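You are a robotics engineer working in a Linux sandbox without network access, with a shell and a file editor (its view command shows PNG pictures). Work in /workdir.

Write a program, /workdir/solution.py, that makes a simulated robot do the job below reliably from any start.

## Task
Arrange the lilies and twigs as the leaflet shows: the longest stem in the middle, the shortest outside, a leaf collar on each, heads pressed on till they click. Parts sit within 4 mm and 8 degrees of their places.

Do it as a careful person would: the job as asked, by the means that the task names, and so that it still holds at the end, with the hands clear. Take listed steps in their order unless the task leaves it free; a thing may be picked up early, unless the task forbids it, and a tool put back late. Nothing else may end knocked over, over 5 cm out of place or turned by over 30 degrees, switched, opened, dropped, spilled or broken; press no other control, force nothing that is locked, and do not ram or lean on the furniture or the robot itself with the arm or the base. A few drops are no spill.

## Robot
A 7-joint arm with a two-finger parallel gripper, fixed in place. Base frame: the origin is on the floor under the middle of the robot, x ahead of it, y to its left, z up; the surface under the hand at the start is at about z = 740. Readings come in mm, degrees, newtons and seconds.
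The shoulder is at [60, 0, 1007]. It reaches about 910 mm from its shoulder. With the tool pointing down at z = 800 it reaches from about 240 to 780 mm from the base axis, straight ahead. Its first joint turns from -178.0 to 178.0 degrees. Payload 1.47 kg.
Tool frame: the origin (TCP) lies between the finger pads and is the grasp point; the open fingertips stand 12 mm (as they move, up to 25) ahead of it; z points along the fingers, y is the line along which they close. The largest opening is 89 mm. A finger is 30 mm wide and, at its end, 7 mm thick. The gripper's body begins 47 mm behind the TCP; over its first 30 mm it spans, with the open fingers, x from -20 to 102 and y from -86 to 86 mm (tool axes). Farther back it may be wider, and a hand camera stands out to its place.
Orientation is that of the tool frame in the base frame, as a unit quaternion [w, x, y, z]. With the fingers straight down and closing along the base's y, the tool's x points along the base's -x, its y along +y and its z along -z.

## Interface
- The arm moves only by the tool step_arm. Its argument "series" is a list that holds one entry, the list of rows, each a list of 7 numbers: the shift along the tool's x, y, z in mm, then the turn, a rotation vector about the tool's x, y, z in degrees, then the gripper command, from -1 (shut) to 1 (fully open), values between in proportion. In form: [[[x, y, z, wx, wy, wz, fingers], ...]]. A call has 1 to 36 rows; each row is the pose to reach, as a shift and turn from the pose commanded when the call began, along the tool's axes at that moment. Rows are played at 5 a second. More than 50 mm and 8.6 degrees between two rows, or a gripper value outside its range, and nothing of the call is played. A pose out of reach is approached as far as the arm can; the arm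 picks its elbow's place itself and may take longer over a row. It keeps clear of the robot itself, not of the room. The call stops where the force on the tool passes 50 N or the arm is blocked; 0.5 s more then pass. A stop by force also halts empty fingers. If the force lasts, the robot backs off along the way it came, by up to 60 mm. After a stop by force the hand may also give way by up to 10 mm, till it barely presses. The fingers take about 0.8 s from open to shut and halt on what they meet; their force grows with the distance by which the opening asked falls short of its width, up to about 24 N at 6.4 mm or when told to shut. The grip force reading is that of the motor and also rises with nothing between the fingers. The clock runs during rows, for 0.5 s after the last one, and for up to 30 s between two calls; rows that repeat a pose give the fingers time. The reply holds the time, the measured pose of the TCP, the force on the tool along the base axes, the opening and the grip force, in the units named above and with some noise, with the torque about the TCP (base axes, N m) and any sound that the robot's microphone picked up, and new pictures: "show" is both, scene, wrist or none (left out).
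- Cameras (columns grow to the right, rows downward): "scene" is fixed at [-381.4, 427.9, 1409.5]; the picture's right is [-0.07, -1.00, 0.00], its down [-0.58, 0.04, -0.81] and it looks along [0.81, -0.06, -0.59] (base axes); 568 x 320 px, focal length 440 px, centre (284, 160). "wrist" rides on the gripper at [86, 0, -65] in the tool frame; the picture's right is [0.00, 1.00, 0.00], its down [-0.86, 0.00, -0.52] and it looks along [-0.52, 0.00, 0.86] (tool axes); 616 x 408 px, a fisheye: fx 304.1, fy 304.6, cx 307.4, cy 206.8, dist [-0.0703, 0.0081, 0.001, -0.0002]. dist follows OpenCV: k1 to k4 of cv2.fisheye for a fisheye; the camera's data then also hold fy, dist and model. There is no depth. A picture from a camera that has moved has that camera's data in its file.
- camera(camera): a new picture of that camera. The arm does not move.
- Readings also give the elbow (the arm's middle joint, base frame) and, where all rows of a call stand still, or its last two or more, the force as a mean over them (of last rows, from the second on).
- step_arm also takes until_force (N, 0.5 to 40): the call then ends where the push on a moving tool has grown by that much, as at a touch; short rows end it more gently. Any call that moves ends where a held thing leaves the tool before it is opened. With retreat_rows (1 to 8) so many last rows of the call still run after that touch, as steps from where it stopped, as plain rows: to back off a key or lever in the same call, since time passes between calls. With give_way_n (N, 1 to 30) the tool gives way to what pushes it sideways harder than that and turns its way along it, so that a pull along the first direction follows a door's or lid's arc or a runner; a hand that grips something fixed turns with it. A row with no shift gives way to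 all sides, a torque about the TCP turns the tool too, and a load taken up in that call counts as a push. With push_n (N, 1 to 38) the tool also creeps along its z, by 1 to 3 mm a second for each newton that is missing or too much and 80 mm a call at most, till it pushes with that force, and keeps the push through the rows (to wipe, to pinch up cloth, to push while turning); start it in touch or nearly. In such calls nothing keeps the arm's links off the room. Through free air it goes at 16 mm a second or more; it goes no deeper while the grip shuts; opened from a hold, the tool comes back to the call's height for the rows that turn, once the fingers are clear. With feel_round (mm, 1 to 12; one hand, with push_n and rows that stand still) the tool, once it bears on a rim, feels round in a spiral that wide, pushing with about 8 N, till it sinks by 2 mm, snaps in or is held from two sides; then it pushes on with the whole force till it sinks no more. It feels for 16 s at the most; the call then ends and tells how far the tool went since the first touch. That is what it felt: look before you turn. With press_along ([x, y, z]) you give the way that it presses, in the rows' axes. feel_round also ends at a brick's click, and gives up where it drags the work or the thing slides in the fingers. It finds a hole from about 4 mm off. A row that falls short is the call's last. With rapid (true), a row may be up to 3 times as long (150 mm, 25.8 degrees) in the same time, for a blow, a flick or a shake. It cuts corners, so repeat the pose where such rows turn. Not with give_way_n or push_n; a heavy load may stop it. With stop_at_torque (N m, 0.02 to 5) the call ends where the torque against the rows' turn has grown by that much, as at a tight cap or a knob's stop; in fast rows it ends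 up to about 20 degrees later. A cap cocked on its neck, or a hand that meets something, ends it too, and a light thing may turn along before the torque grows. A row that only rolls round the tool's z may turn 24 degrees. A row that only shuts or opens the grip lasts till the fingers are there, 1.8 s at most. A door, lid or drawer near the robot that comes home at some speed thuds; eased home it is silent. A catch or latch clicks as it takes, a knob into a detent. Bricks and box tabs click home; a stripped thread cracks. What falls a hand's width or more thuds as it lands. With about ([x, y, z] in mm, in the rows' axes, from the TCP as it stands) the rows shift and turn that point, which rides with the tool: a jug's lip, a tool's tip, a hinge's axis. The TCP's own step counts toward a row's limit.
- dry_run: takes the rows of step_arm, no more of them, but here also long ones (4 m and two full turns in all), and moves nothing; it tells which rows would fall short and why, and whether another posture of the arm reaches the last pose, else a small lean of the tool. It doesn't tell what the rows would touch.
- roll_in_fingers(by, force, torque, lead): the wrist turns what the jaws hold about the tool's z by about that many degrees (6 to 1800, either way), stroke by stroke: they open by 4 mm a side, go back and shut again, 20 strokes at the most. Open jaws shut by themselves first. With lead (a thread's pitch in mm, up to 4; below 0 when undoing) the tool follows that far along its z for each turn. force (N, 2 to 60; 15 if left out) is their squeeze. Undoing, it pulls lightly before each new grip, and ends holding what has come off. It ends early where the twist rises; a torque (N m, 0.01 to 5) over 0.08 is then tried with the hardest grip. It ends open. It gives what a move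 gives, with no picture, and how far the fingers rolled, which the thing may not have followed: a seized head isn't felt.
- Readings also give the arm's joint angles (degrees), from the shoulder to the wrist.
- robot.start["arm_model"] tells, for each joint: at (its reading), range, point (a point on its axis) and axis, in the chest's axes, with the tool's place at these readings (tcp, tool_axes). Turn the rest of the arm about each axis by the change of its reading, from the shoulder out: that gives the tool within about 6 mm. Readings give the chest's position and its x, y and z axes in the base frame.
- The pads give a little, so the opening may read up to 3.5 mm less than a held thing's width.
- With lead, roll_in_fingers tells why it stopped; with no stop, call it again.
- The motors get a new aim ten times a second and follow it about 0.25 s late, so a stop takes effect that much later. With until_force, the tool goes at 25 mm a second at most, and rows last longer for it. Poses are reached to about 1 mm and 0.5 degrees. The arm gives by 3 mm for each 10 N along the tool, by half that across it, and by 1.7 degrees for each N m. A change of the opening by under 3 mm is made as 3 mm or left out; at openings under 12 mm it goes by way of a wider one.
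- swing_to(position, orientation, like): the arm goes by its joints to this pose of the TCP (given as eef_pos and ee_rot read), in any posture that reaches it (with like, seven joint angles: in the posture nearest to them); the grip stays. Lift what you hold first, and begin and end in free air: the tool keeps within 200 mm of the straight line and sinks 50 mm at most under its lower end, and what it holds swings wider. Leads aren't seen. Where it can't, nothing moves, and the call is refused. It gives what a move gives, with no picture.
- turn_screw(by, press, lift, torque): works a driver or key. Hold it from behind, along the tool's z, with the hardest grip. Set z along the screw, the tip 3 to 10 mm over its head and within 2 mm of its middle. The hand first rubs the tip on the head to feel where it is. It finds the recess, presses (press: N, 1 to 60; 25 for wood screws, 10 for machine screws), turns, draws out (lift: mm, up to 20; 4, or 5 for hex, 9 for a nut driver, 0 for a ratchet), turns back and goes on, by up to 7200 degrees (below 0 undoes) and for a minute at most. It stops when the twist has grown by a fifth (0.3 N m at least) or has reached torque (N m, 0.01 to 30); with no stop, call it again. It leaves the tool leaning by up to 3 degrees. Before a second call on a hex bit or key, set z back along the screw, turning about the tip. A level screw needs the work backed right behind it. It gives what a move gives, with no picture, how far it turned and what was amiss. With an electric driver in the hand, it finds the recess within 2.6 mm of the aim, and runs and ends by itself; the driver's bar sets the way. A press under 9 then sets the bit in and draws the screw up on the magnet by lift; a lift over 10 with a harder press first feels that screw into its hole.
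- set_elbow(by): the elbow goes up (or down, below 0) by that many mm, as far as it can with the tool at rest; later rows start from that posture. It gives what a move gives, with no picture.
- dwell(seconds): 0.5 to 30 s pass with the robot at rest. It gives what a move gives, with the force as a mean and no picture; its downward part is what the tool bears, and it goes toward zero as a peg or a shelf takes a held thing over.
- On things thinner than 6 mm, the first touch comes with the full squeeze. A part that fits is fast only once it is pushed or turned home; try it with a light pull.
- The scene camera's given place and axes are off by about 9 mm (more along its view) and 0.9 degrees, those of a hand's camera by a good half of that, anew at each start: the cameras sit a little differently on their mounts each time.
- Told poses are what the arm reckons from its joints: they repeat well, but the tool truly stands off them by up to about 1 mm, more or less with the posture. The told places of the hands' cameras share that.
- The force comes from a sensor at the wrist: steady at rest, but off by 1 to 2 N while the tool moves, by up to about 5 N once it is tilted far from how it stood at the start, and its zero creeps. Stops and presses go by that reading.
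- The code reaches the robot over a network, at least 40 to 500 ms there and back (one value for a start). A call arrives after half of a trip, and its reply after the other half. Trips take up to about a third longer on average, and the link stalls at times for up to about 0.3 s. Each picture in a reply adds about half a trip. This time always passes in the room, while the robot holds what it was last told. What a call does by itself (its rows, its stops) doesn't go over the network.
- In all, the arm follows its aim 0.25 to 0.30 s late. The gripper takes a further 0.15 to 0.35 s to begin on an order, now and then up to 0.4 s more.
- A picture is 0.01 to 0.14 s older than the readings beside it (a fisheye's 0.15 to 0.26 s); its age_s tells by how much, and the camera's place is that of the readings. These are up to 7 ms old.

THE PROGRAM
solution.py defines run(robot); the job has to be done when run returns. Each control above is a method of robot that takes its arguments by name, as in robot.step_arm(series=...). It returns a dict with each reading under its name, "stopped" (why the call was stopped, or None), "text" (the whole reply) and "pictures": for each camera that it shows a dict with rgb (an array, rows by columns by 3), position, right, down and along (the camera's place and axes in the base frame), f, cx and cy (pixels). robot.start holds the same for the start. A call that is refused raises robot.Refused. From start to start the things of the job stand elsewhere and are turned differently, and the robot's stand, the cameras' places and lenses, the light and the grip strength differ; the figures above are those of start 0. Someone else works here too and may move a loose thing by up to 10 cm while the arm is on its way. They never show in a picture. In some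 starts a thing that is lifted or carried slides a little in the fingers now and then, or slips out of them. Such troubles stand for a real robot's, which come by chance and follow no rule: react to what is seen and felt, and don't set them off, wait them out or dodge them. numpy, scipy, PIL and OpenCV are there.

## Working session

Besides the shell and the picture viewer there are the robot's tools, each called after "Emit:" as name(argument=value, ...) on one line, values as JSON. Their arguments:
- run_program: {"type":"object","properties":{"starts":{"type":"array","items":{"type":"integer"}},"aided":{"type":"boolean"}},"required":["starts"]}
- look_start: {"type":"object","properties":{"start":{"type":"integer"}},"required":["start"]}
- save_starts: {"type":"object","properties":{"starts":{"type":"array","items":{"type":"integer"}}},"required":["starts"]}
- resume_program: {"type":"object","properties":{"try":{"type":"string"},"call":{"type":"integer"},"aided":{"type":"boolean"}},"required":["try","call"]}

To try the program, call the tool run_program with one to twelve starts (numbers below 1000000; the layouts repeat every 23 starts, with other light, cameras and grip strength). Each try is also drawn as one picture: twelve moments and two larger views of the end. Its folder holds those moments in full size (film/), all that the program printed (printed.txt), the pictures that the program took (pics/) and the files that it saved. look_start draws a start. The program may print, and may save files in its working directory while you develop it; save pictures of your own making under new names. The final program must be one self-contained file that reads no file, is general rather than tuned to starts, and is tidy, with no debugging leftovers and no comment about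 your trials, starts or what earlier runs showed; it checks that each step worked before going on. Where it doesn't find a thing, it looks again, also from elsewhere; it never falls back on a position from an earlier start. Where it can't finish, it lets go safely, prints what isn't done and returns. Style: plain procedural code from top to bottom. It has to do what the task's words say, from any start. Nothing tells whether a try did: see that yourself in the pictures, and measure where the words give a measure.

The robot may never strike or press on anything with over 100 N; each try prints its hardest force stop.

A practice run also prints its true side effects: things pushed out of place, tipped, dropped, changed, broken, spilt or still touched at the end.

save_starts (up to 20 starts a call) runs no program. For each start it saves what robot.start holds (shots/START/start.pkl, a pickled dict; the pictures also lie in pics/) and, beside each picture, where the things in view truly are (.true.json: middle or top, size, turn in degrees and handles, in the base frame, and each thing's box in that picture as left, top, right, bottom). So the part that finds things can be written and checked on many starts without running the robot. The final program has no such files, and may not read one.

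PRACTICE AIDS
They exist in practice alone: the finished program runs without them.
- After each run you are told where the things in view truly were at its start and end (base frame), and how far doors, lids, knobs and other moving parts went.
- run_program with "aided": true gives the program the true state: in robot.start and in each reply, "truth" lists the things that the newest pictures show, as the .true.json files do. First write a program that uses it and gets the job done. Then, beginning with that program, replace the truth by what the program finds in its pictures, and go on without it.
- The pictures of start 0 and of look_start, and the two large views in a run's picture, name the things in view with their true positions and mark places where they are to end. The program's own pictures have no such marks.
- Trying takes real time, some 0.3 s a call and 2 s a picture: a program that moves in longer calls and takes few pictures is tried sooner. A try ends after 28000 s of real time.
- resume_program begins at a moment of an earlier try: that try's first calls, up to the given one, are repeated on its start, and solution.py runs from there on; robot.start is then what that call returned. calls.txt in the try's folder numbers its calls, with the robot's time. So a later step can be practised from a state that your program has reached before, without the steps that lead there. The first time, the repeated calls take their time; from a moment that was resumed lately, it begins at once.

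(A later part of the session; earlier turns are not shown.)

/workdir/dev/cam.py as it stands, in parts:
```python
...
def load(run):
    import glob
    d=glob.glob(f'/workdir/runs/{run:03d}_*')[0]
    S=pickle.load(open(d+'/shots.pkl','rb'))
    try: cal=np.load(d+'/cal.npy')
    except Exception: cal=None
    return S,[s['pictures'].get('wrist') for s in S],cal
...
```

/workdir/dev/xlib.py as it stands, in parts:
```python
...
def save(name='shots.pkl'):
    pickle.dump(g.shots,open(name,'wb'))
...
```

View /workdir/v/a.png

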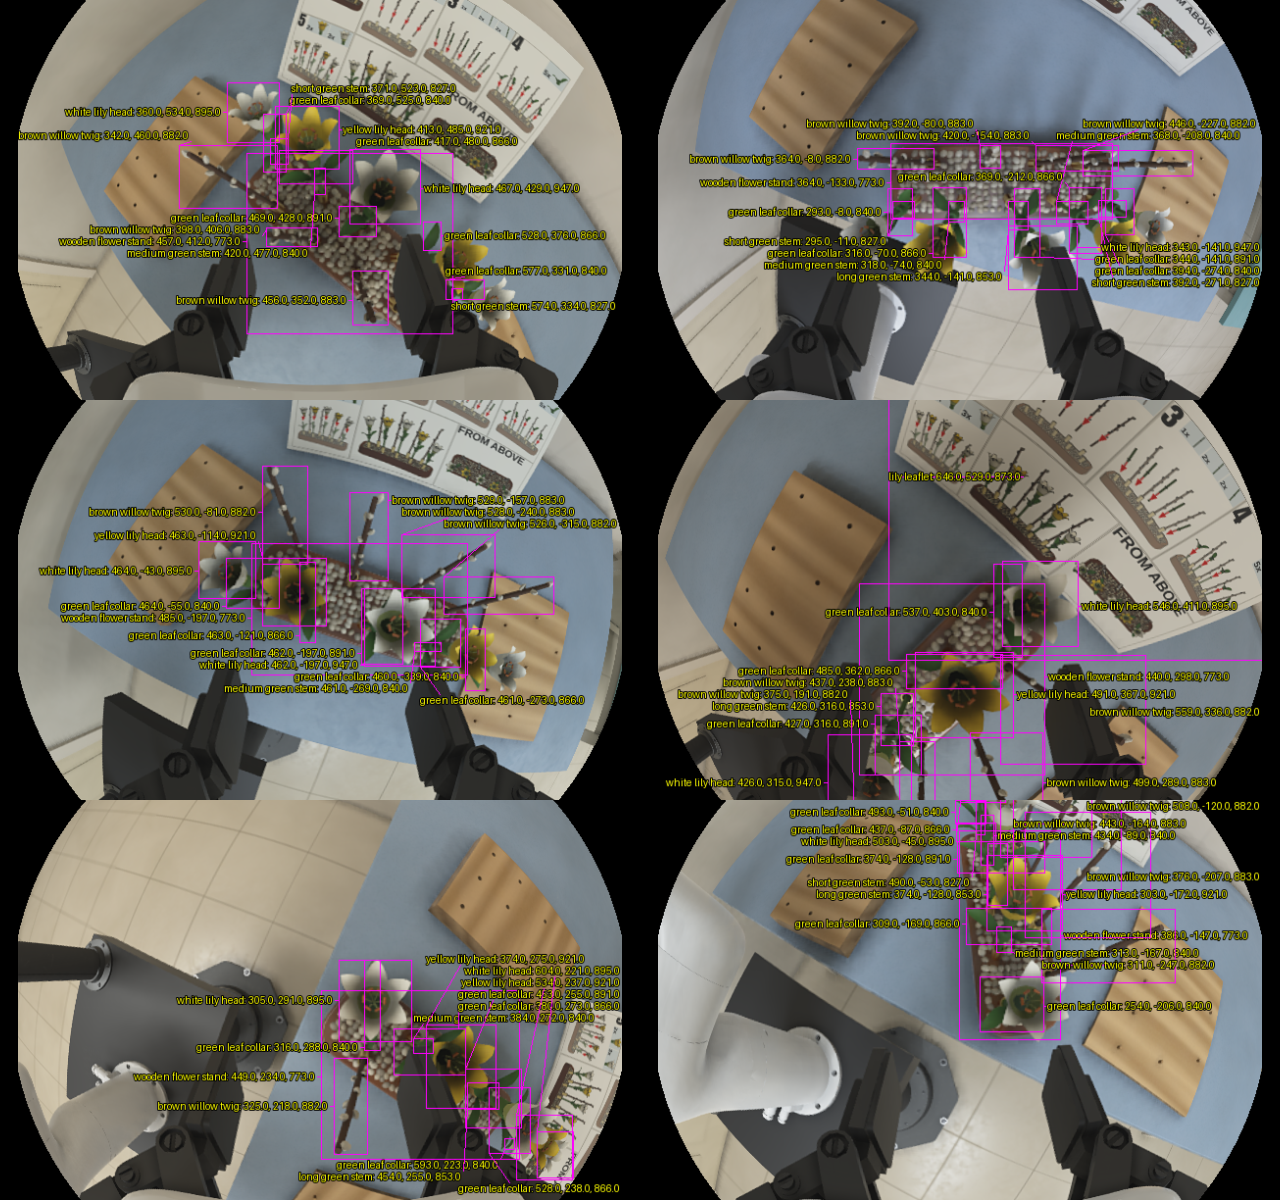

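```bash
cd /workdir; python - <<'E'
import glob,re,json,numpy as np
from PIL import Image,ImageDraw
d='/workdir/runs/049_start261'
fs=sorted(glob.glob(d+'/pics/*_wrist.png'),key=lambda f:int(re.findall(r'(\d+)_wrist',f)[0]))
print(len(fs))
fs=fs[10::2]
w,h=154,102; n=11
sheet=Image.new('RGB',(w*n,h*((len(fs)+n-1)//n)))
for k,f in enumerate(fs):
    im=Image.open(f).resize((w,h)); ImageDraw.Draw(im).text((2,2),re.findall(r'(\d+)_wrist',f)[0],fill='red'); sheet.paste(im,(w*(k%n),h*(k//n)))
sheet.save('/workdir/v/a.png')
E
head -3 runs/049_start261/calls.txt; cat runs/049_start261/pics/011_wrist.json | head -c 400; sed -n '/^def press_home/,/^def stand_upright/p;/^def engage/,/^def /p' solution.py
```

```text
231
1 1.5 s step_arm
2 4.3 s step_arm
3 8.8 s step_arm
{"position": [283.7, 282.9, 1189.8], "right": [0.7068, -0.7073, -0.0043], "down": [-0.6486, -0.6506, 0.395], "along": [-0.2822, -0.2764, -0.9187], "f": 304.1, "cx": 307.4, "cy": 206.8, "fy": 304.6, "dist": [-0.0703, 0.0081, 0.001, -0.0002], "model": "fisheye", "age_s": 0.253}def engage(plan):
    """Lowers the part until it has gone in, trying a little aside whenever it meets the rim.

    The trials begin about where the last parts of its sort went in."""
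    kind, aim, usual = S.load.kind, plan.pose, S.offsets[SORTS[S.load.kind]]
    across = unit(np.cross(plan.way, tool_pose()[:3, 1]))
    sideways = np.array([across, np.cross(plan.way, across)])
    inside = 8 if kind == "collar" else plan.entry - min(12, 0.45 * plan.entry)
    lattice = np.transpose(combinations(range(-2, 3), range(-2, 3))) @ [[1.6, 0], [0.8, 1.39]]
    lattice = sorted(lattice, key=lambda offset: norm(offset * [1, 1.3] + [0.1, 0]))
    for offset in lattice[:7 if kind in RODS and not S.load.failures else 13]:
        plan.pose = pose_of((usual + offset) @ sideways) @ aim
        go(tool_over(plan, plan.entry + 7))
        free = feel_toward(tool_over(plan, -6 if kind in HEADS else -2), 4.5, 2)
        beside = kind in HEADS and free and not S.clicked and height_over(plan) < -4
        if height_over(plan) < inside and not beside:
            S.offsets[SORTS[kind]] = usual + 0.4 * offset
            return
        go(tool_over(plan, max(plan.entry, height_over(plan)) + 7), until_force=30)
        if beside:
            break
    raise Trouble(f"the {NAMES[kind]} does not go in")


def has_turned():
def press_home(plan):
    """Presses a head on, harder and harder until it clicks or slides in the fingers; eases off.

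    One that has begun to turn in the fingers is not pressed."""
    aim = tool_pose()
    for depth in () if S.clicked or has_turned() else (10, 4, 4, 4):
        push, height = pose_of(-depth * plan.way), height_over(plan)
        free = feel_toward(push @ tool_pose(), 25, 0.5)
        aim = push @ aim if free else tool_pose()
        if S.clicked or height_over(plan) < min(-3, height - 0.8 * depth):
            break
    play(inv(aim) @ tool_pose(), 5)
    if not S.clicked:
        S.load.direct = False
        go(tool_over(plan, plan.entry + 25), until_force=30)
        raise Trouble("the head did not click")


def stand_upright(socket, head):
```

View /workdir/v/a.png

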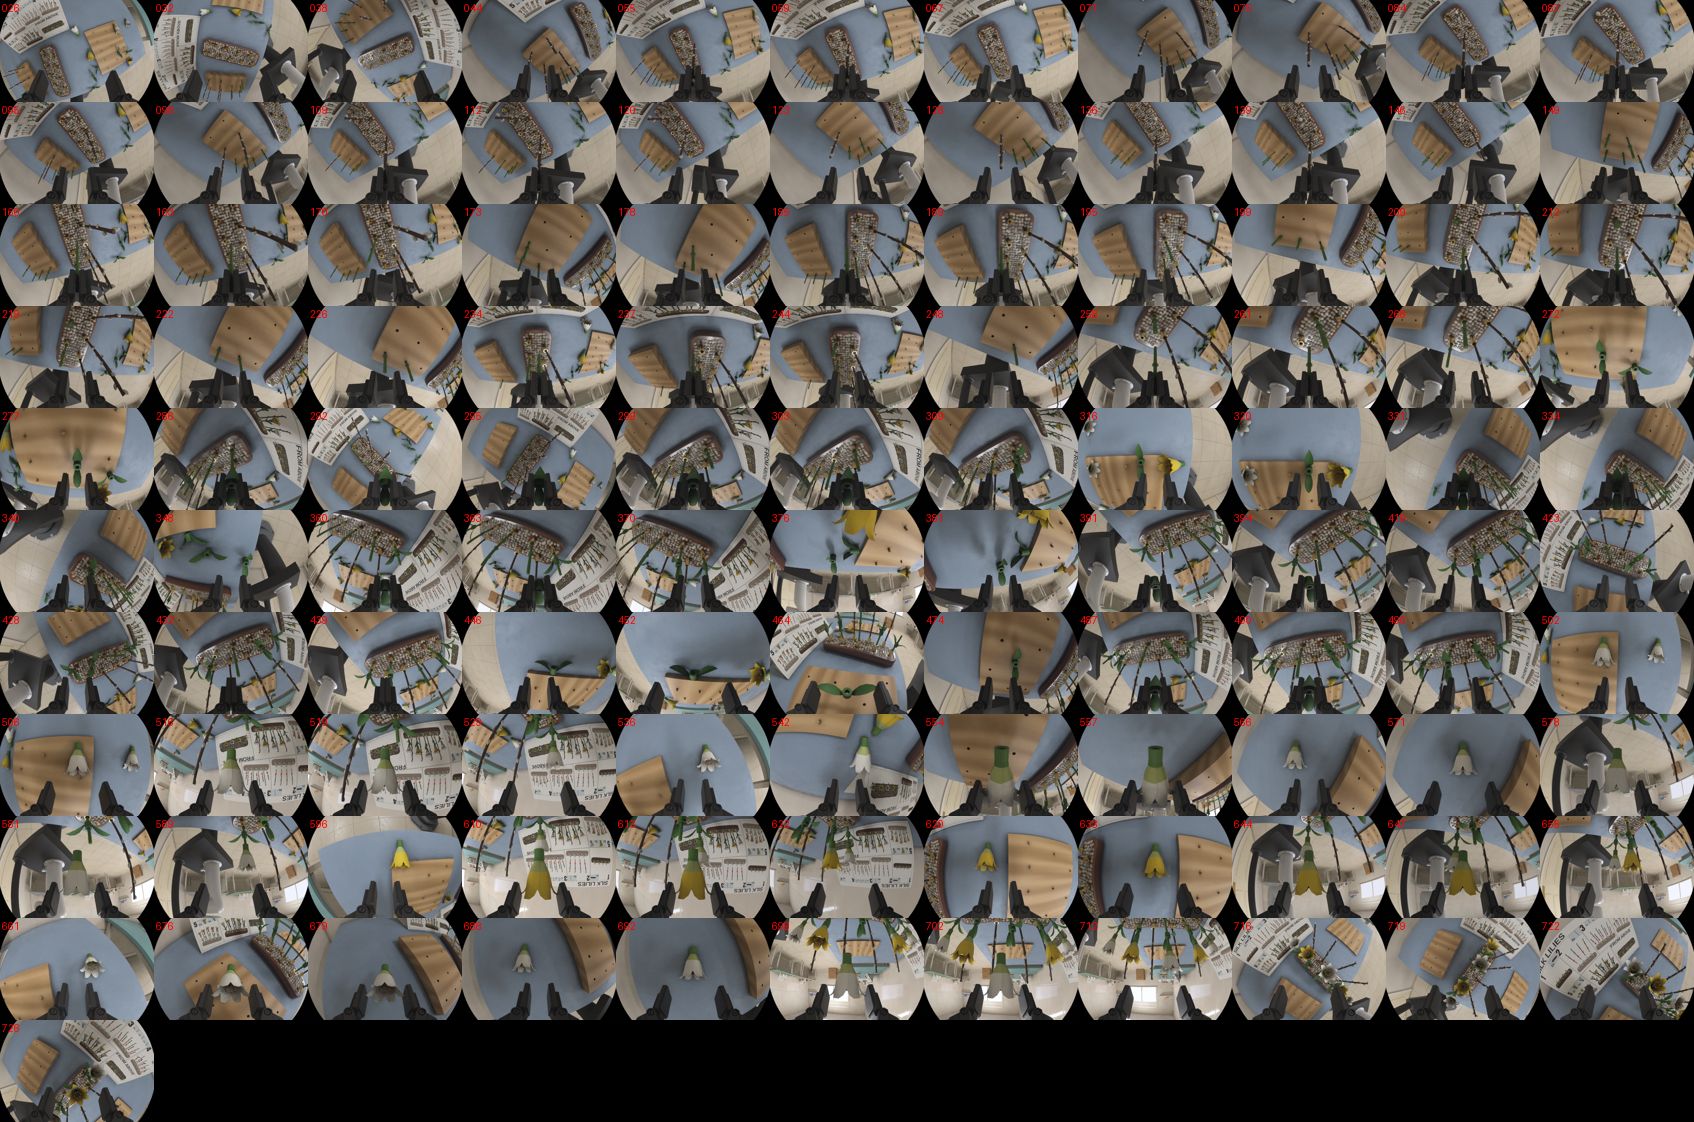

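```bash
cd /workdir; python - <<'E'
import glob,re,json,numpy as np
from PIL import Image,ImageDraw
d='/workdir/runs/049_start261'
fs=sorted(glob.glob(d+'/pics/*_wrist.png'),key=lambda f:int(re.findall(r'(\d+)_wrist',f)[0]))
N=lambda f:int(re.findall(r'(\d+)_wrist',f)[0])
for f in fs:
    if 276<=N(f)<=306 or 386<=N(f)<=440:
        j=json.load(open(f[:-4]+'.json')); print(N(f),np.round(j['position']),np.round(j['along'],2))
pick=[f for f in fs if 283<=N(f)<=299][:6]+[f for f in fs if 393<=N(f)<=428][:6]
w,h=462,306; n=3
sheet=Image.new('RGB',(w*n,h*((len(pick)+n-1)//n)))
for k,f in enumerate(pick):
    im=Image.open(f).resize((w,h)); ImageDraw.Draw(im).text((2,2),str(N(f)),fill='red'); sheet.paste(im,(w*(k%n),h*(k//n)))
sheet.save('/workdir/v/a.png')
L=[l.split() for l in open(d+'/calls.txt')]
print(' '.join(f"{l[0]}:{float(l[1])-float(p[1]):.1f}{'' if l[3]=='step_arm' else 'S'}" for p,l in zip(L,L[1:]) if 255<=int(l[0])<=410))
E
```

```text
277 [748.  36. 882.] [-0.37 -0.38 -0.85]
285 [523. 499. 980.] [-0.12 -0.62 -0.78]
286 [554. 500. 974.] [-0.12 -0.62 -0.78]
289 [530. 514. 944.] [-0.08 -0.68 -0.73]
292 [ 411.  236. 1188.] [ 0.06 -0.01 -1.  ]
293 [ 423.  368. 1189.] [ 0.07 -0.01 -1.  ]
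295 [ 496.  259. 1188.] [ 0.02  0.06 -1.  ]
296 [ 369.  295. 1190.] [ 0.01  0.07 -1.  ]
299 [521. 500. 978.] [-0.09 -0.63 -0.77]
300 [552. 504. 973.] [-0.08 -0.63 -0.77]
303 [533. 504. 970.] [-0.08 -0.64 -0.76]
304 [532. 504. 998.] [-0.08 -0.65 -0.76]
390 [ 358.  371. 1026.] [ 0.23 -0.65 -0.72]
391 [ 294.  356. 1020.] [ 0.23 -0.65 -0.73]
393 [ 367.  368. 1000.] [ 0.12 -0.65 -0.75]
394 [328. 366. 995.] [ 0.12 -0.65 -0.75]
418 [378. 385. 998.] [ 0.12 -0.66 -0.74]
419 [314. 383. 991.] [ 0.12 -0.66 -0.74]
422 [ 295.  263. 1085.] [ 0.2  -0.13 -0.97]
423 [ 347.  339. 1084.] [ 0.2  -0.13 -0.97]
427 [ 405.  298. 1090.] [ 0.02 -0.07 -1.  ]
428 [ 317.  272. 1092.] [ 0.02 -0.07 -1.  ]
431 [ 317.  392. 1002.] [ 0.2  -0.53 -0.82]
432 [ 379.  409. 1035.] [ 0.2  -0.54 -0.82]
438 [ 371.  412. 1012.] [ 0.2  -0.54 -0.82]
439 [ 308.  396. 1007.] [ 0.2  -0.54 -0.82]
255:2.5 256:2.6 257:1.5 258:2.0 259:2.5 260:3.6 261:6.9 262:2.1 263:3.3 264:2.5 265:2.6 266:16.0 267:3.6 268:3.3 269:1.1 270:1.6 271:1.9 272:4.0 273:1.6 274:2.2 275:3.9 276:3.3 277:2.1 278:3.1 279:2.3 280:4.8 281:4.5 282:1.3 283:1.6 284:1.8 285:1.6 286:2.6 287:2.9 288:2.6 289:7.1 290:1.9 291:3.5 292:2.4 293:3.9 294:6.8 295:1.2 296:4.5 297:4.5 298:1.2 299:1.5 300:1.9 301:2.5 302:1.5 303:2.3 304:2.5 305:3.1 306:2.2 307:3.1 308:5.2 309:4.3 310:2.0 311:1.1 312:1.5 313:1.9 314:1.9 315:2.5 316:2.9 317:3.2 318:6.9 319:1.9 320:3.5 321:2.4 322:3.9 323:10.3 324:4.6 325:1.5 326:1.1 327:1.6 328:1.9 329:2.6 330:1.5 331:2.2 332:2.0 333:3.1 334:1.9 335:3.0 336:2.4 337:1.8 338:2.7 339:1.2 340:1.5 341:2.0 342:2.2 343:1.5 344:2.9 345:2.9 346:3.2 347:1.7 348:1.1 349:3.2 350:1.7 351:1.1 352:3.3 353:1.8 354:1.1 355:3.4 356:1.7 357:1.1 358:2.0 359:1.2 360:1.1 361:1.9 362:1.2 363:1.1 364:7.1 365:1.9 366:3.6 367:1.5 368:1.9 369:5.3 370:3.1 371:1.5 372:2.1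 373:5.3 374:3.9 375:3.0 376:5.0 377:2.5 378:8.3 379:2.4 380:1.9 381:7.1 382:4.2 383:1.7 384:1.1 385:2.9 386:2.5 387:3.8 388:8.1 389:2.4 390:2.8 391:2.5 392:1.6 393:1.9 394:7.2 395:2.3 396:1.3 397:7.0 398:1.5 399:1.3 400:5.1 401:3.3 402:1.9 403:3.1 404:5.4 405:4.9 406:4.5 407:0.9 408:4.7 409:1.4 410:1.7
```

View /workdir/v/a.png

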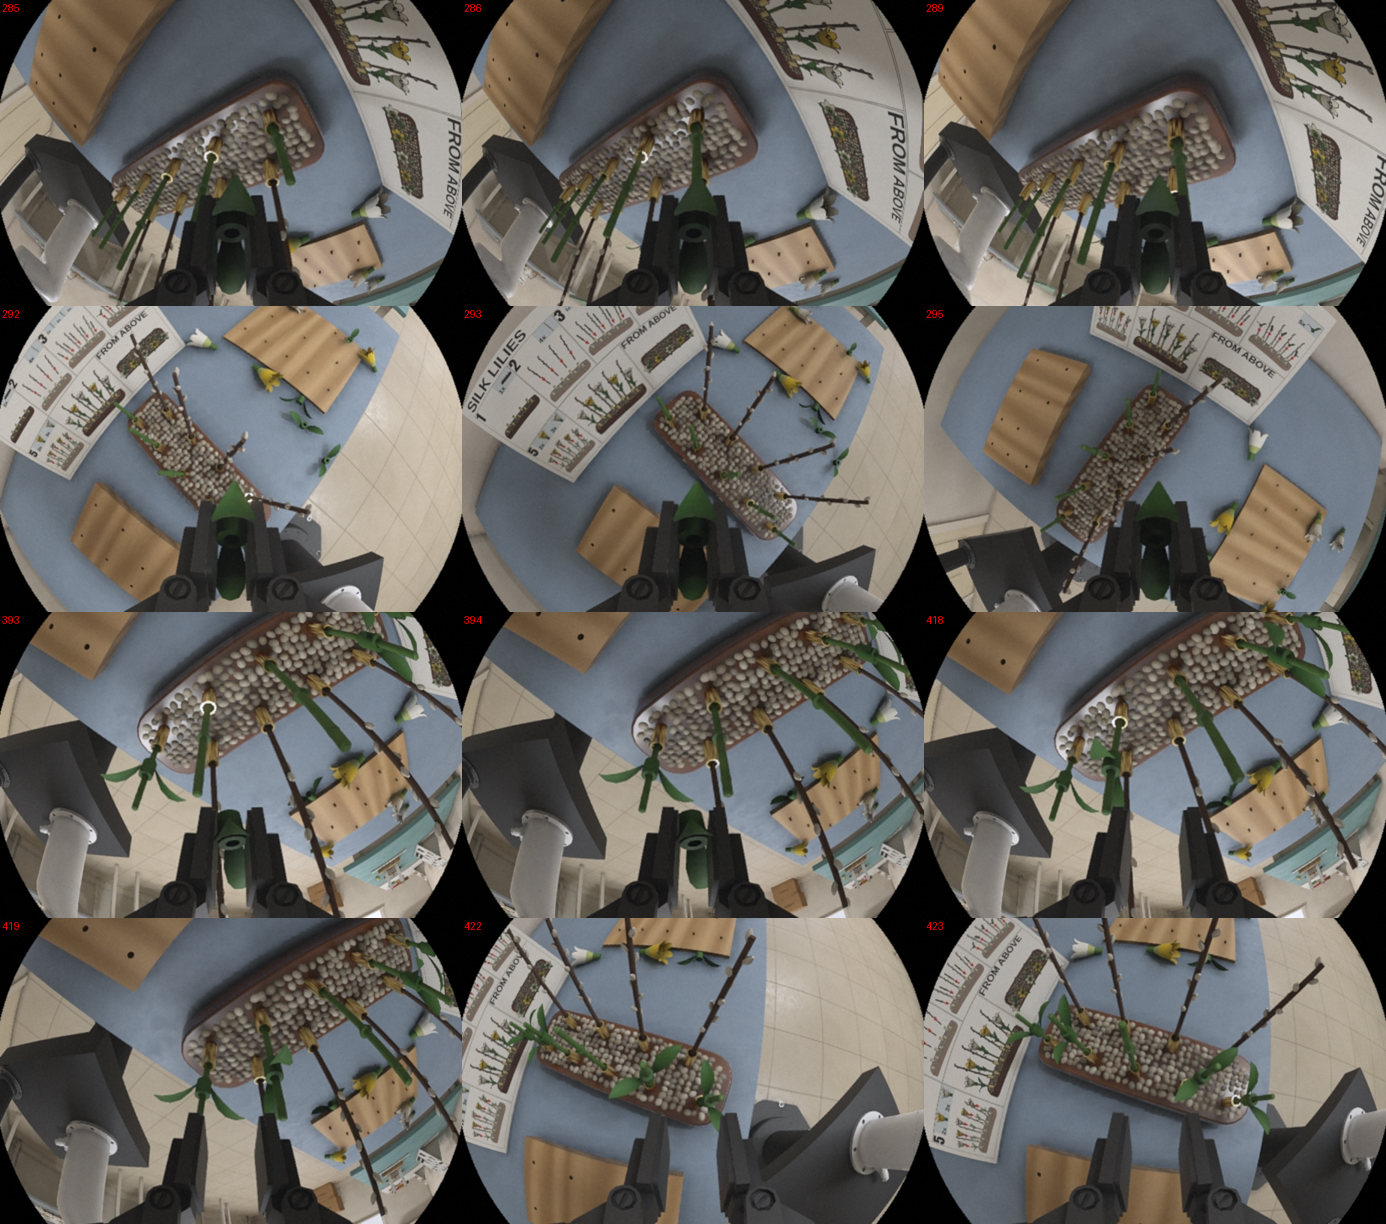

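```bash
cd /workdir && cmp solution.py final_v15.py && echo same && python -m py_compile solution.py && wc -l solution.py && grep -nE "open\(|pickle|truth|imwrite|np\.save|np\.load|debug|DEBUG|start [0-9]+" solution.py | head -20; ls
```

```text
same
2845 solution.py
__pycache__
build.py
dev
final_v15.py
fz
lg
mont.py
pics
runs
shots
sm
solution.py
src
src_v1
src_v10
src_v11
src_v11b
src_v12
src_v13
src_v14
src_v15
src_v2
src_v3
src_v4
src_v5
src_v6
src_v7
src_v8
src_v9
start0
tab.py
v
```

```bash
cd /workdir && cat dev/ck2.py; ls runs | tail -20; ls runs/$(ls runs | tail -1) | head -20
```

```text
import sys,re,numpy as np
src=open('/workdir/final_v15.py').read(); G={}; exec(src,G)
SOCKETS,STEPS,SL=G['SOCKETS'],G['STEPS'],G['STEM_LENGTH']
tops={s:SL[k] for k,s,_ in STEPS if k in SL}
for line in sys.stdin:
    if not line.strip(): continue
    name,rest=line.split(':',1)
    items=[(m[0],np.array([float(x) for x in m[1:4]]),float(m[4])) for m in re.findall(r'(\w+) (-?\d+) (-?\d+) (-?\d+) (-?\d+)',rest)]
    _,c,yaw=items[0]; T=G['shift'](c[0],c[1],740)@G['turn'](z=yaw); out=[]
    for k,p,a in items[1:]:
        best=None
        for kind,s,d in STEPS:
            if {'t':kind=='twig','c':kind=='collar','w':kind=='white','y':kind=='yellow'}[k]:
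                P=T@SOCKETS[s]; l=np.linalg.inv(P)@np.r_[p,1]
                e=(np.hypot(*l[:2]),s,d,l[2]-(tops.get(s,0)))
                best=e if best is None or e<best else best
        per={'c':180,'t':1e-9}.get(k,60)
        out.append(f"{k}{best[1]} {best[0]:.1f}mm z{best[3]:.0f}"+('' if k=='t' else f" {(a-yaw-best[2]+per/2)%per-per/2:+.0f}°"))
    print(name,'|',', '.join(sorted(out)))
045_start216
046_start230
046_start236
046_start237
046_start246
046_start248
046_start252
047_start236
048_start254
048_start255
048_start257
048_start259
048_start266
048_start274
049_start256
049_start258
049_start260
049_start261
049_start263
049_start268
calls.txt
film
film.png
pics
printed.txt
solution.py
```

```bash
cd /workdir && wc -l src/*; cat build.py; sed -n 1,140p solution.py
```

```text
   291 src/p1.py
   290 src/p2.py
   223 src/p3.py
   375 src/p4.py
   513 src/p5.py
   421 src/p6.py
   762 src/p7.py
  2875 total
import glob,sys,re
src=''.join(open(f).read() for f in sorted(glob.glob('/workdir/src/p?.py')))
if len(sys.argv)>1 and sys.argv[1]=='final':
    src=''.join(l for l in src.splitlines(True) if not l.rstrip().endswith('#D'))
else:
    src+=open('/workdir/dev/hook.py').read()
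    for extra in sys.argv[1:]: src+=open(extra).read()
compile(src,'solution.py','exec')
open('/workdir/solution.py','w').write(src)
print(len(src.splitlines()),'lines')
"""Arranges silk lilies and willow twigs in their stand, in the order of the leaflet.

Lengths are in mm and angles in degrees. A pose is a 4 x 4 matrix, in the base frame unless
said otherwise. A part's origin is the middle of its foot and its z runs along its axis.
"""
from contextlib import suppress
from functools import cache
from itertools import product

import cv2
import numpy as np
from numpy.linalg import inv, norm
from scipy.optimize import least_squares
from scipy.signal import find_peaks
from scipy.spatial import cKDTree
from scipy.spatial.transform import Rotation


class Record:
    """A bundle of named values."""

    def __init__(self, **values):
        vars(self).update(values)


def changed(record, **values):
    return Record(**{**vars(record), **values})


class Trouble(Exception):
    """A step did not work out and has to be begun again from a fresh look."""


S = Record()    # what is known of the robot and the table; filled in by run()


# ---------------------------------------------------------------- geometry

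UP = np.array([0.0, 0.0, 1.0])


def unit(v):
    return v / (norm(v, axis=-1, keepdims=True) + 1e-9)


def vectors(x, y, z):
    return np.stack(np.broadcast_arrays(x, y, z), -1).astype(float)


def pose_of(position, axes=np.eye(3)):
    position, axes = np.asarray(position, float), np.asarray(axes, float)
    pose = np.zeros(np.broadcast_shapes(position.shape[:-1], axes.shape[:-2]) + (4, 4))
    pose[..., :3, :3], pose[..., :3, 3], pose[..., 3, 3] = axes, position, 1
    return pose


def shift(x=0, y=0, z=0):
    return pose_of(vectors(x, y, z))


def turn(x=0, y=0, z=0):
    """The rotation by this rotation vector."""
    vector = vectors(x, y, z)
    axes = Rotation.from_rotvec(vector.reshape(-1, 3), degrees=True).as_matrix()
    return pose_of(np.zeros(3), axes.reshape(vector.shape[:-1] + (3, 3)))


def hand_axes(heading, tilt):
    """The tool pointing down, its camera toward the heading, its fingers tilted that way."""
    return turn(z=heading) @ turn(y=np.negative(tilt)) @ turn(x=180)


def rotation_vector(pose):
    return Rotation.from_matrix(pose[..., :3, :3]).as_rotvec(degrees=True)


def apply(pose, points):
    """Points (n, 3) carried by one pose or by a stack of poses."""
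    return np.asarray(points) @ np.swapaxes(pose[..., :3, :3], -1, -2) + pose[..., None, :3, 3]


def point_of(pose, x=0, y=0, z=0):
    return pose[..., :3, :3] @ np.array([x, y, z], float) + pose[..., :3, 3]


def between(a, b, shares):
    """Poses on the straight way from a to b."""
    way = inv(a) @ b
    shares = np.asarray(shares, float)[:, None]
    return a @ pose_of(shares * way[:3, 3]) @ turn(*(shares * rotation_vector(way)).T)


def apart(a, b):
    """The distance and the angle between two poses."""
    way = inv(a) @ b
    return norm(way[..., :3, 3], axis=-1), norm(rotation_vector(way), axis=-1)


def angle_between(a, b):
    return np.degrees(np.arctan2(norm(np.cross(a, b)), a @ b))


def bearing(v):
    return np.degrees(np.arctan2(v[..., 1], v[..., 0]))


def cos(angle):
    return np.cos(np.radians(angle))


def sin(angle):
    return np.sin(np.radians(angle))


def combinations(*values):
    """Every combination of the values, as one flat array for each argument."""
    return [a.ravel() for a in np.meshgrid(*values, indexing="ij")]


def ramp(value, zero, one):
    return np.clip((value - zero) / (one - zero), 0, 1)


# ---------------------------------------------------------------- the parts and the fixtures

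TABLE, GREEN, PLANT, WHITE, YELLOW, BRASS, WOOD, BARK, THING, LIGHT = range(10)    # colour classes

STEM_LENGTH = {"long": 150, "medium": 125, "short": 100}
TWIG_LENGTH = 209.5
BUD_HEIGHTS = np.array([71, 91, 107, 122, 140, 156, 172, 190, 206])
BUD_ANGLES = 137.5 * np.arange(9)
SOCKET_DEPTH, RACK_DEPTH = 27.5, 30
COLLAR_DROP = 52      # a collar rests this far under the top of its stem
HEAD_DEPTH = 12.5     # a head has clicked when the stem is this deep in it
HEAD_HEIGHT = 61.5

# The sockets in the stand's frame: x and y of the mouth, then the lean toward x and toward y.
SOCKET_TABLE = [(-132, -22.3, -10, 0), (-66, -22.3, -5, 0), (0, -22.3, 0, 0), (66, -22.3, 5, 0),
                (132, -22.3, 10, 0), (-103, 30.3, -7, 7), (-35, 30.3, -3, 7), (35, 30.3, 3, 7),
                (103, 30.3, 7, 7)]
```

View /workdir/runs/049_start256/film.png

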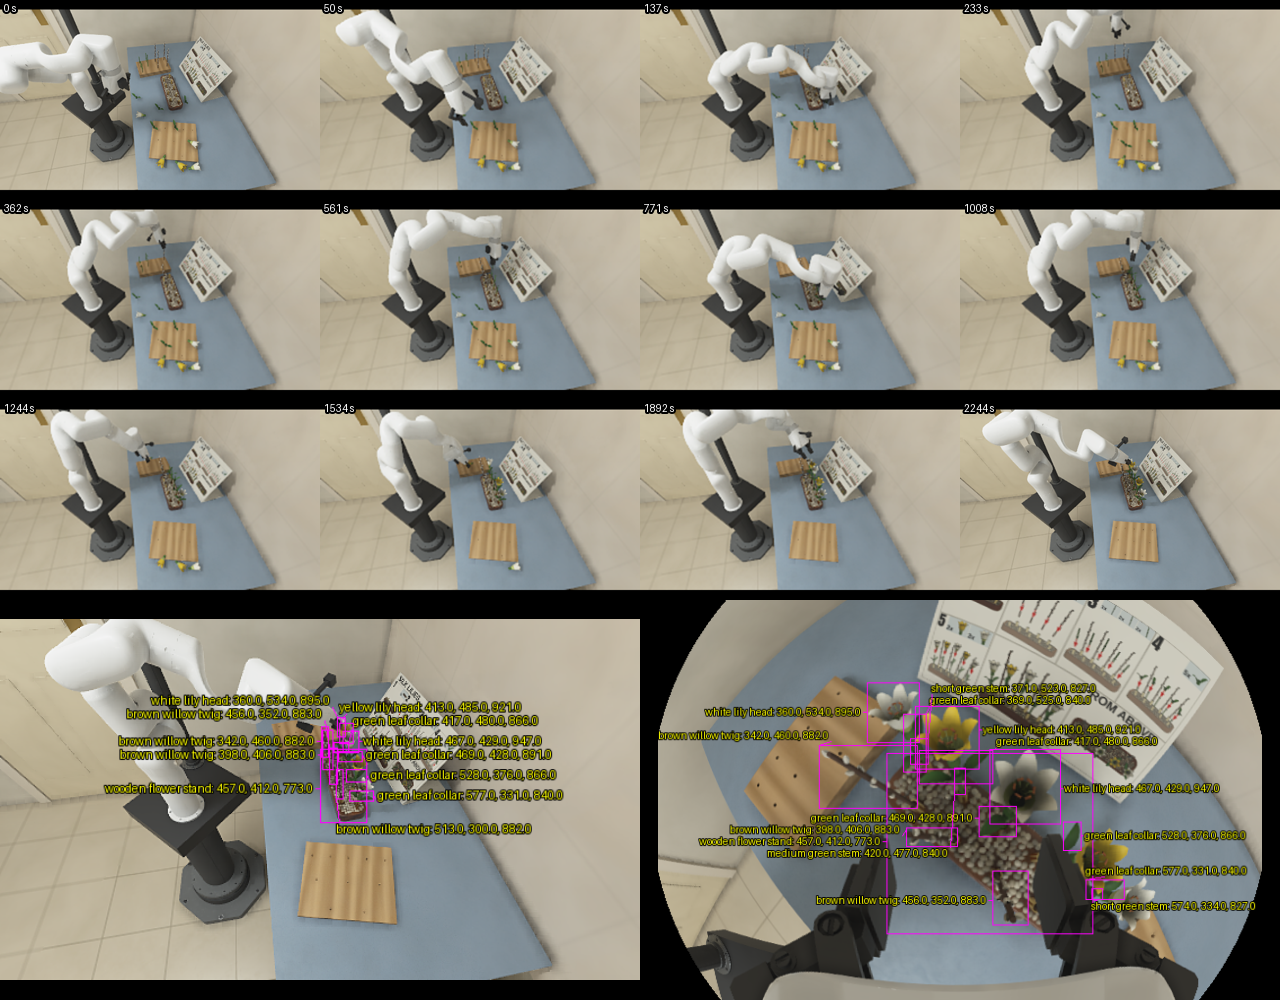

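```bash
cd /workdir && sed -n 140,175p solution.py; for r in runs/048_* runs/049_*; do echo "== $r"; cat $r/printed.txt | tail -5; tail -1 $r/calls.txt; done; ls runs/049_start256/film; ls shots | head -30
```

```text
                (103, 30.3, 7, 7)]
SOCKETS = [shift(x, y, 65.5) @ turn(-back, side) @ shift(z=-SOCKET_DEPTH)
           for x, y, side, back in SOCKET_TABLE]

# The fixtures' footprints (x and y from, x and y to), their heights, and the pegs of the board.
FOOTPRINTS = {"board": (-120, -140, 120, 140), "rack": (-82, -132, 82, 132),
              "stand": (-165, -52, 165, 52), "leaflet": (-210, 0, 210, 195)}
HEIGHTS = {"board": 12, "rack": 36, "stand": 36, "leaflet": 265}
PEGS = np.array([(x, y, 18) for x, ys in ((70, (-115, -57.5, 0, 57.5, 115)), (-10, (-95, 0, 95)),
                                          (-95, (-47.5, 47.5))) for y in ys])

# The leaflet's steps: which part goes to which socket, and how it is turned there.
STEPS = [("twig", 5, 0), ("twig", 6, 0), ("twig", 7, 0), ("twig", 8, 0),
         ("long", 2, 0), ("medium", 1, 0), ("medium", 3, 0), ("short", 0, 0), ("short", 4, 0),
         ("collar", 0, 55), ("collar", 4, 125), ("collar", 1, 115), ("collar", 3, 65),
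         ("collar", 2, 80),
         ("white", 0, 0), ("white", 4, 0), ("yellow", 1, 0), ("yellow", 3, 0), ("white", 2, 0)]
RODS, HEADS = ("twig", *STEM_LENGTH), ("white", "yellow")
SORTS = {"twig": "twig", **dict.fromkeys(STEM_LENGTH, "stem"), "collar": "collar",
         **dict.fromkeys(HEADS, "head")}
NAMES = {"twig": "twig", **{kind: f"{kind} stem" for kind in STEM_LENGTH}, "collar": "leaf collar",
         **{kind: f"{kind} head" for kind in HEADS}}

# A shape is made of:
#   tubes: bodies of revolution (pose, h0, r0, h1, r1, colour, ends that show against others),
#   rims:  fixed edge points (points, outward directions, colour),
#   balls: spheres (x, y, z, radius) that fill it,
#   patches: convex pieces (corners, colour), for telling what hides what.


def balls_along(profile, pitch=5):
    heights, radii = np.transpose(profile)
    h = np.linspace(heights[0], heights[-1], int(np.ptp(heights) / pitch) + 2)
    return np.column_stack([0 * h, 0 * h, h, np.interp(h, heights, radii)])


== runs/048_start254
All twigs, stems, collars and heads are in place.
599 1606.8 s step_arm
== runs/048_start255
All twigs, stems, collars and heads are in place.
710 1810.3 s step_arm
== runs/048_start257
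All twigs, stems, collars and heads are in place.
689 1853.9 s step_arm
== runs/048_start259
All twigs, stems, collars and heads are in place.
598 1540.6 s step_arm
== runs/048_start266
All twigs, stems, collars and heads are in place.
561 1710.1 s step_arm
== runs/048_start274
All twigs, stems, collars and heads are in place.
654 1763.2 s step_arm
== runs/049_start256
Not done: the white head at socket 3 sits askew.
838 2243.6 s step_arm
== runs/049_start258
All twigs, stems, collars and heads are in place.
603 1834.4 s step_arm
== runs/049_start260
All twigs, stems, collars and heads are in place.
689 1795.9 s step_arm
== runs/049_start261
All twigs, stems, collars and heads are in place.
664 1848.9 s step_arm
== runs/049_start263
All twigs, stems, collars and heads are in place.
552 1650.5 s step_arm
== runs/049_start268
All twigs, stems, collars and heads are in place.
783 2029.3 s step_arm
00_0s.png
01_50s.png
02_137s.png
03_233s.png
04_362s.png
05_561s.png
06_771s.png
07_1008s.png
08_1244s.png
09_1534s.png
10_1892s.png
11_2244s.png
0
1
10
11
12
13
14
15
16
17
18
19
2
20
21
22
3
4
5
6
7
8
9
```

```bash
cd /workdir && sed -n 272,300p runs/049_start261/calls.txt; ls runs/049_start261/pics | awk -F_ '$1>=275 && $1<=300' | grep json | while read f; do python - <<EOF
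import json,numpy as np
d=json.load(open('/workdir/runs/049_start261/pics/$f'))
print('$f',{k:(np.round(v,2).tolist() if isinstance(v,list) else v) for k,v in d.items() if k in('position','along','right')})
EOF
done; grep -n "^def " src/p5.py src/p6.py src/p7.py
```

```text
272 779.0 s step_arm
273 780.6 s step_arm
274 782.8 s step_arm
275 786.7 s step_arm
276 790.0 s step_arm
277 792.1 s step_arm
278 795.2 s step_arm
279 797.5 s step_arm
280 802.3 s step_arm
281 806.8 s step_arm
282 808.1 s step_arm
283 809.7 s step_arm
284 811.5 s step_arm
285 813.1 s step_arm
286 815.7 s step_arm
287 818.6 s step_arm
288 821.2 s step_arm
289 828.3 s step_arm
290 830.2 s step_arm
291 833.7 s step_arm
292 836.1 s step_arm
293 840.0 s step_arm
294 846.8 s step_arm
295 848.0 s step_arm
296 852.5 s step_arm
297 857.0 s step_arm
298 858.2 s step_arm
299 859.7 s step_arm
300 861.6 s step_arm
277_wrist.json {'position': [748.2, 36.0, 882.2], 'right': [0.71, -0.7, 0.0], 'along': [-0.37, -0.38, -0.85]}
285_wrist.json {'position': [523.2, 498.9, 980.2], 'right': [0.98, 0.06, -0.19], 'along': [-0.12, -0.62, -0.78]}
286_wrist.json {'position': [554.5, 500.2, 974.1], 'right': [0.98, 0.06, -0.19], 'along': [-0.12, -0.62, -0.78]}
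289_wrist.json {'position': [529.8, 513.7, 944.5], 'right': [0.97, 0.1, -0.2], 'along': [-0.08, -0.68, -0.73]}
292_wrist.json {'position': [411.0, 235.9, 1188.2], 'right': [-0.1, -0.99, 0.0], 'along': [0.06, -0.01, -1.0]}
293_wrist.json {'position': [422.7, 367.9, 1188.7], 'right': [-0.1, -1.0, 0.0], 'along': [0.07, -0.01, -1.0]}
295_wrist.json {'position': [495.6, 259.3, 1188.4], 'right': [0.96, -0.27, 0.0], 'along': [0.02, 0.06, -1.0]}
296_wrist.json {'position': [369.4, 294.8, 1189.6], 'right': [0.96, -0.27, -0.01], 'along': [0.01, 0.07, -1.0]}
299_wrist.json {'position': [521.1, 500.1, 978.2], 'right': [0.98, 0.07, -0.17], 'along': [-0.09, -0.63, -0.77]}
300_wrist.json {'position': [552.2, 503.5, 973.2], 'right': [0.98, 0.07, -0.16], 'along': [-0.08, -0.63, -0.77]}
src/p5.py:5:def tool_pose():
src/p5.py:10:def posture():
src/p5.py:14:def note(reply):
src/p5.py:33:def send(steps, **options):
src/p5.py:40:def play(step, pace=30, rest=0, **options):
src/p5.py:47:def check_arrival(goal):
src/p5.py:53:def go(goal, pace=30, rest=1, **options):
src/p5.py:62:def feel_toward(goal, force, pace=3):
src/p5.py:68:def set_fingers(gap):
src/p5.py:73:def follow(poses, joints):
src/p5.py:84:def keeps_off_base(poses):
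src/p5.py:89:def straight_way(poses, joints, margin):
src/p5.py:99:def room_at(poses):
src/p5.py:104:def edge_cost(pose):
src/p5.py:110:def exits_after(back, slants, pose, joints):
src/p5.py:129:def exits(pose, joints):
src/p5.py:137:def ready_fingers(gap):
src/p5.py:152:def swing_is_free(start, end, arm_margin):
src/p5.py:162:def arc_between(start, end):
src/p5.py:167:def swing(arc):
src/p5.py:177:def go_by(corners):
src/p5.py:183:def arm_room(joints, way):
src/p5.py:189:def will_do(joints, planned, onward):
src/p5.py:194:def swing_by_joints(end):
src/p5.py:214:def free_swing(ways_in):
src/p5.py:226:def route(goal, joints, onward):
src/p5.py:255:def travel(goal, joints, then=None):
src/p5.py:281:def setback_cost(poses):
src/p5.py:287:def check_arm_room(goal):
src/p5.py:292:def back_away():
src/p5.py:304:def picture_at(pose):
src/p5.py:309:def look(pose):
src/p5.py:315:def look_twice(pose, base=32):
src/p5.py:336:def facing(point, heading, tilt, distance):
src/p5.py:342:def visit(poses, costs):
src/p5.py:361:def without_load(views):
src/p5.py:369:def look_around(point, distance, headings=(0,), tilt=20):
src/p5.py:381:def ring_pictures(offset):
src/p5.py:400:def survey_views(pictures):
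src/p5.py:408:def find_fixtures(views):
src/p5.py:415:def first_survey():
src/p5.py:447:def shows(views, point):
src/p5.py:454:def is_gone(part, views):
src/p5.py:465:def check_fixtures(views):
src/p5.py:484:def review(views, centre, radius=170):
src/p5.py:495:def search_last_seen():
src/p5.py:505:def search_table(kind):
src/p6.py:5:def hold(pivot, heading, tilt, x, z, width, opening, cost, contacts, roll=0, direct=False):
src/p6.py:17:def lying_rod_holds(part):
src/p6.py:35:def rod_holds(part):
src/p6.py:51:def collar_holds():
src/p6.py:78:def head_holds():
src/p6.py:97:def pad_cover(points, gap):
src/p6.py:103:def crowding(distance):
src/p6.py:108:def sweep_distance(poses, gap, balls):
src/p6.py:116:def free_grasps(part, way, direct):
src/p6.py:149:def feasible_grasps(part, direct, previous=None):
src/p6.py:171:def stem_in(socket):
src/p6.py:176:def nominal_pose(step):
src/p6.py:188:def places_for(step):
src/p6.py:208:def rack_places():
src/p6.py:218:def arranged(kinds):
src/p6.py:229:def free_spots(part):
src/p6.py:253:def easy_rests(part):
src/p6.py:274:def spare_places(part):
src/p6.py:286:def plan_put(part, grasp, in_hand, places):
src/p6.py:325:def plan_grasp(part, places, previous=None):
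src/p6.py:342:def plan_turn(head, angle):
src/p6.py:364:def plan_nudge(collar, pose, angle):
src/p7.py:12:def see_part(part, views, spread):
src/p7.py:36:def approach(part, grasp, places):
src/p7.py:69:def grip(part, grasp, places):
src/p7.py:94:def take(part, grasp, places):
src/p7.py:103:def seen_from_hand(views):
src/p7.py:109:def see_load(views):
src/p7.py:129:def see_foot(views):
src/p7.py:154:def parts_in(socket):
src/p7.py:158:def is_upright(socket):
src/p7.py:162:def see_stand(views):
src/p7.py:186:def see_socket(socket, views):
src/p7.py:197:def see_placed(part, views):
src/p7.py:234:def misfit(part):
src/p7.py:241:def is_askew(part):
src/p7.py:255:def confirm(part, views):
src/p7.py:267:def inspect():
src/p7.py:285:def see_place(step, views, close=False):
src/p7.py:298:def plan_for_load(places):
src/p7.py:307:def tool_over(plan, height=0.0):
src/p7.py:312:def height_over(plan):
src/p7.py:316:def line_up(step):
src/p7.py:343:def engage(plan):
src/p7.py:368:def has_turned():
src/p7.py:373:def press_home(plan):
src/p7.py:392:def stand_upright(socket, head):
src/p7.py:405:def draw_away(end):
src/p7.py:411:def enter(part, pose, step):
src/p7.py:420:def let_go(plan, step=None):
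src/p7.py:430:def check_placed(part):
src/p7.py:438:def put(step):
src/p7.py:466:def see_from(hover, part):
src/p7.py:473:def nudge(collar):
src/p7.py:500:def turn_lily(collar, head, angle):
src/p7.py:533:def straighten(part):
src/p7.py:557:def set_aside():
src/p7.py:579:def move_aside(part):
src/p7.py:596:def free_up(parts):
src/p7.py:615:def in_the_way(part):
src/p7.py:639:def fetch(step):
src/p7.py:654:def open_steps():
src/p7.py:658:def next_step():
src/p7.py:666:def askew_parts():
src/p7.py:671:def advance(step):
src/p7.py:695:def work():
src/p7.py:717:def let_go_safely():
src/p7.py:729:def put_down_here():
src/p7.py:734:def report():
src/p7.py:743:def begin(robot):
src/p7.py:753:def run(robot):
```

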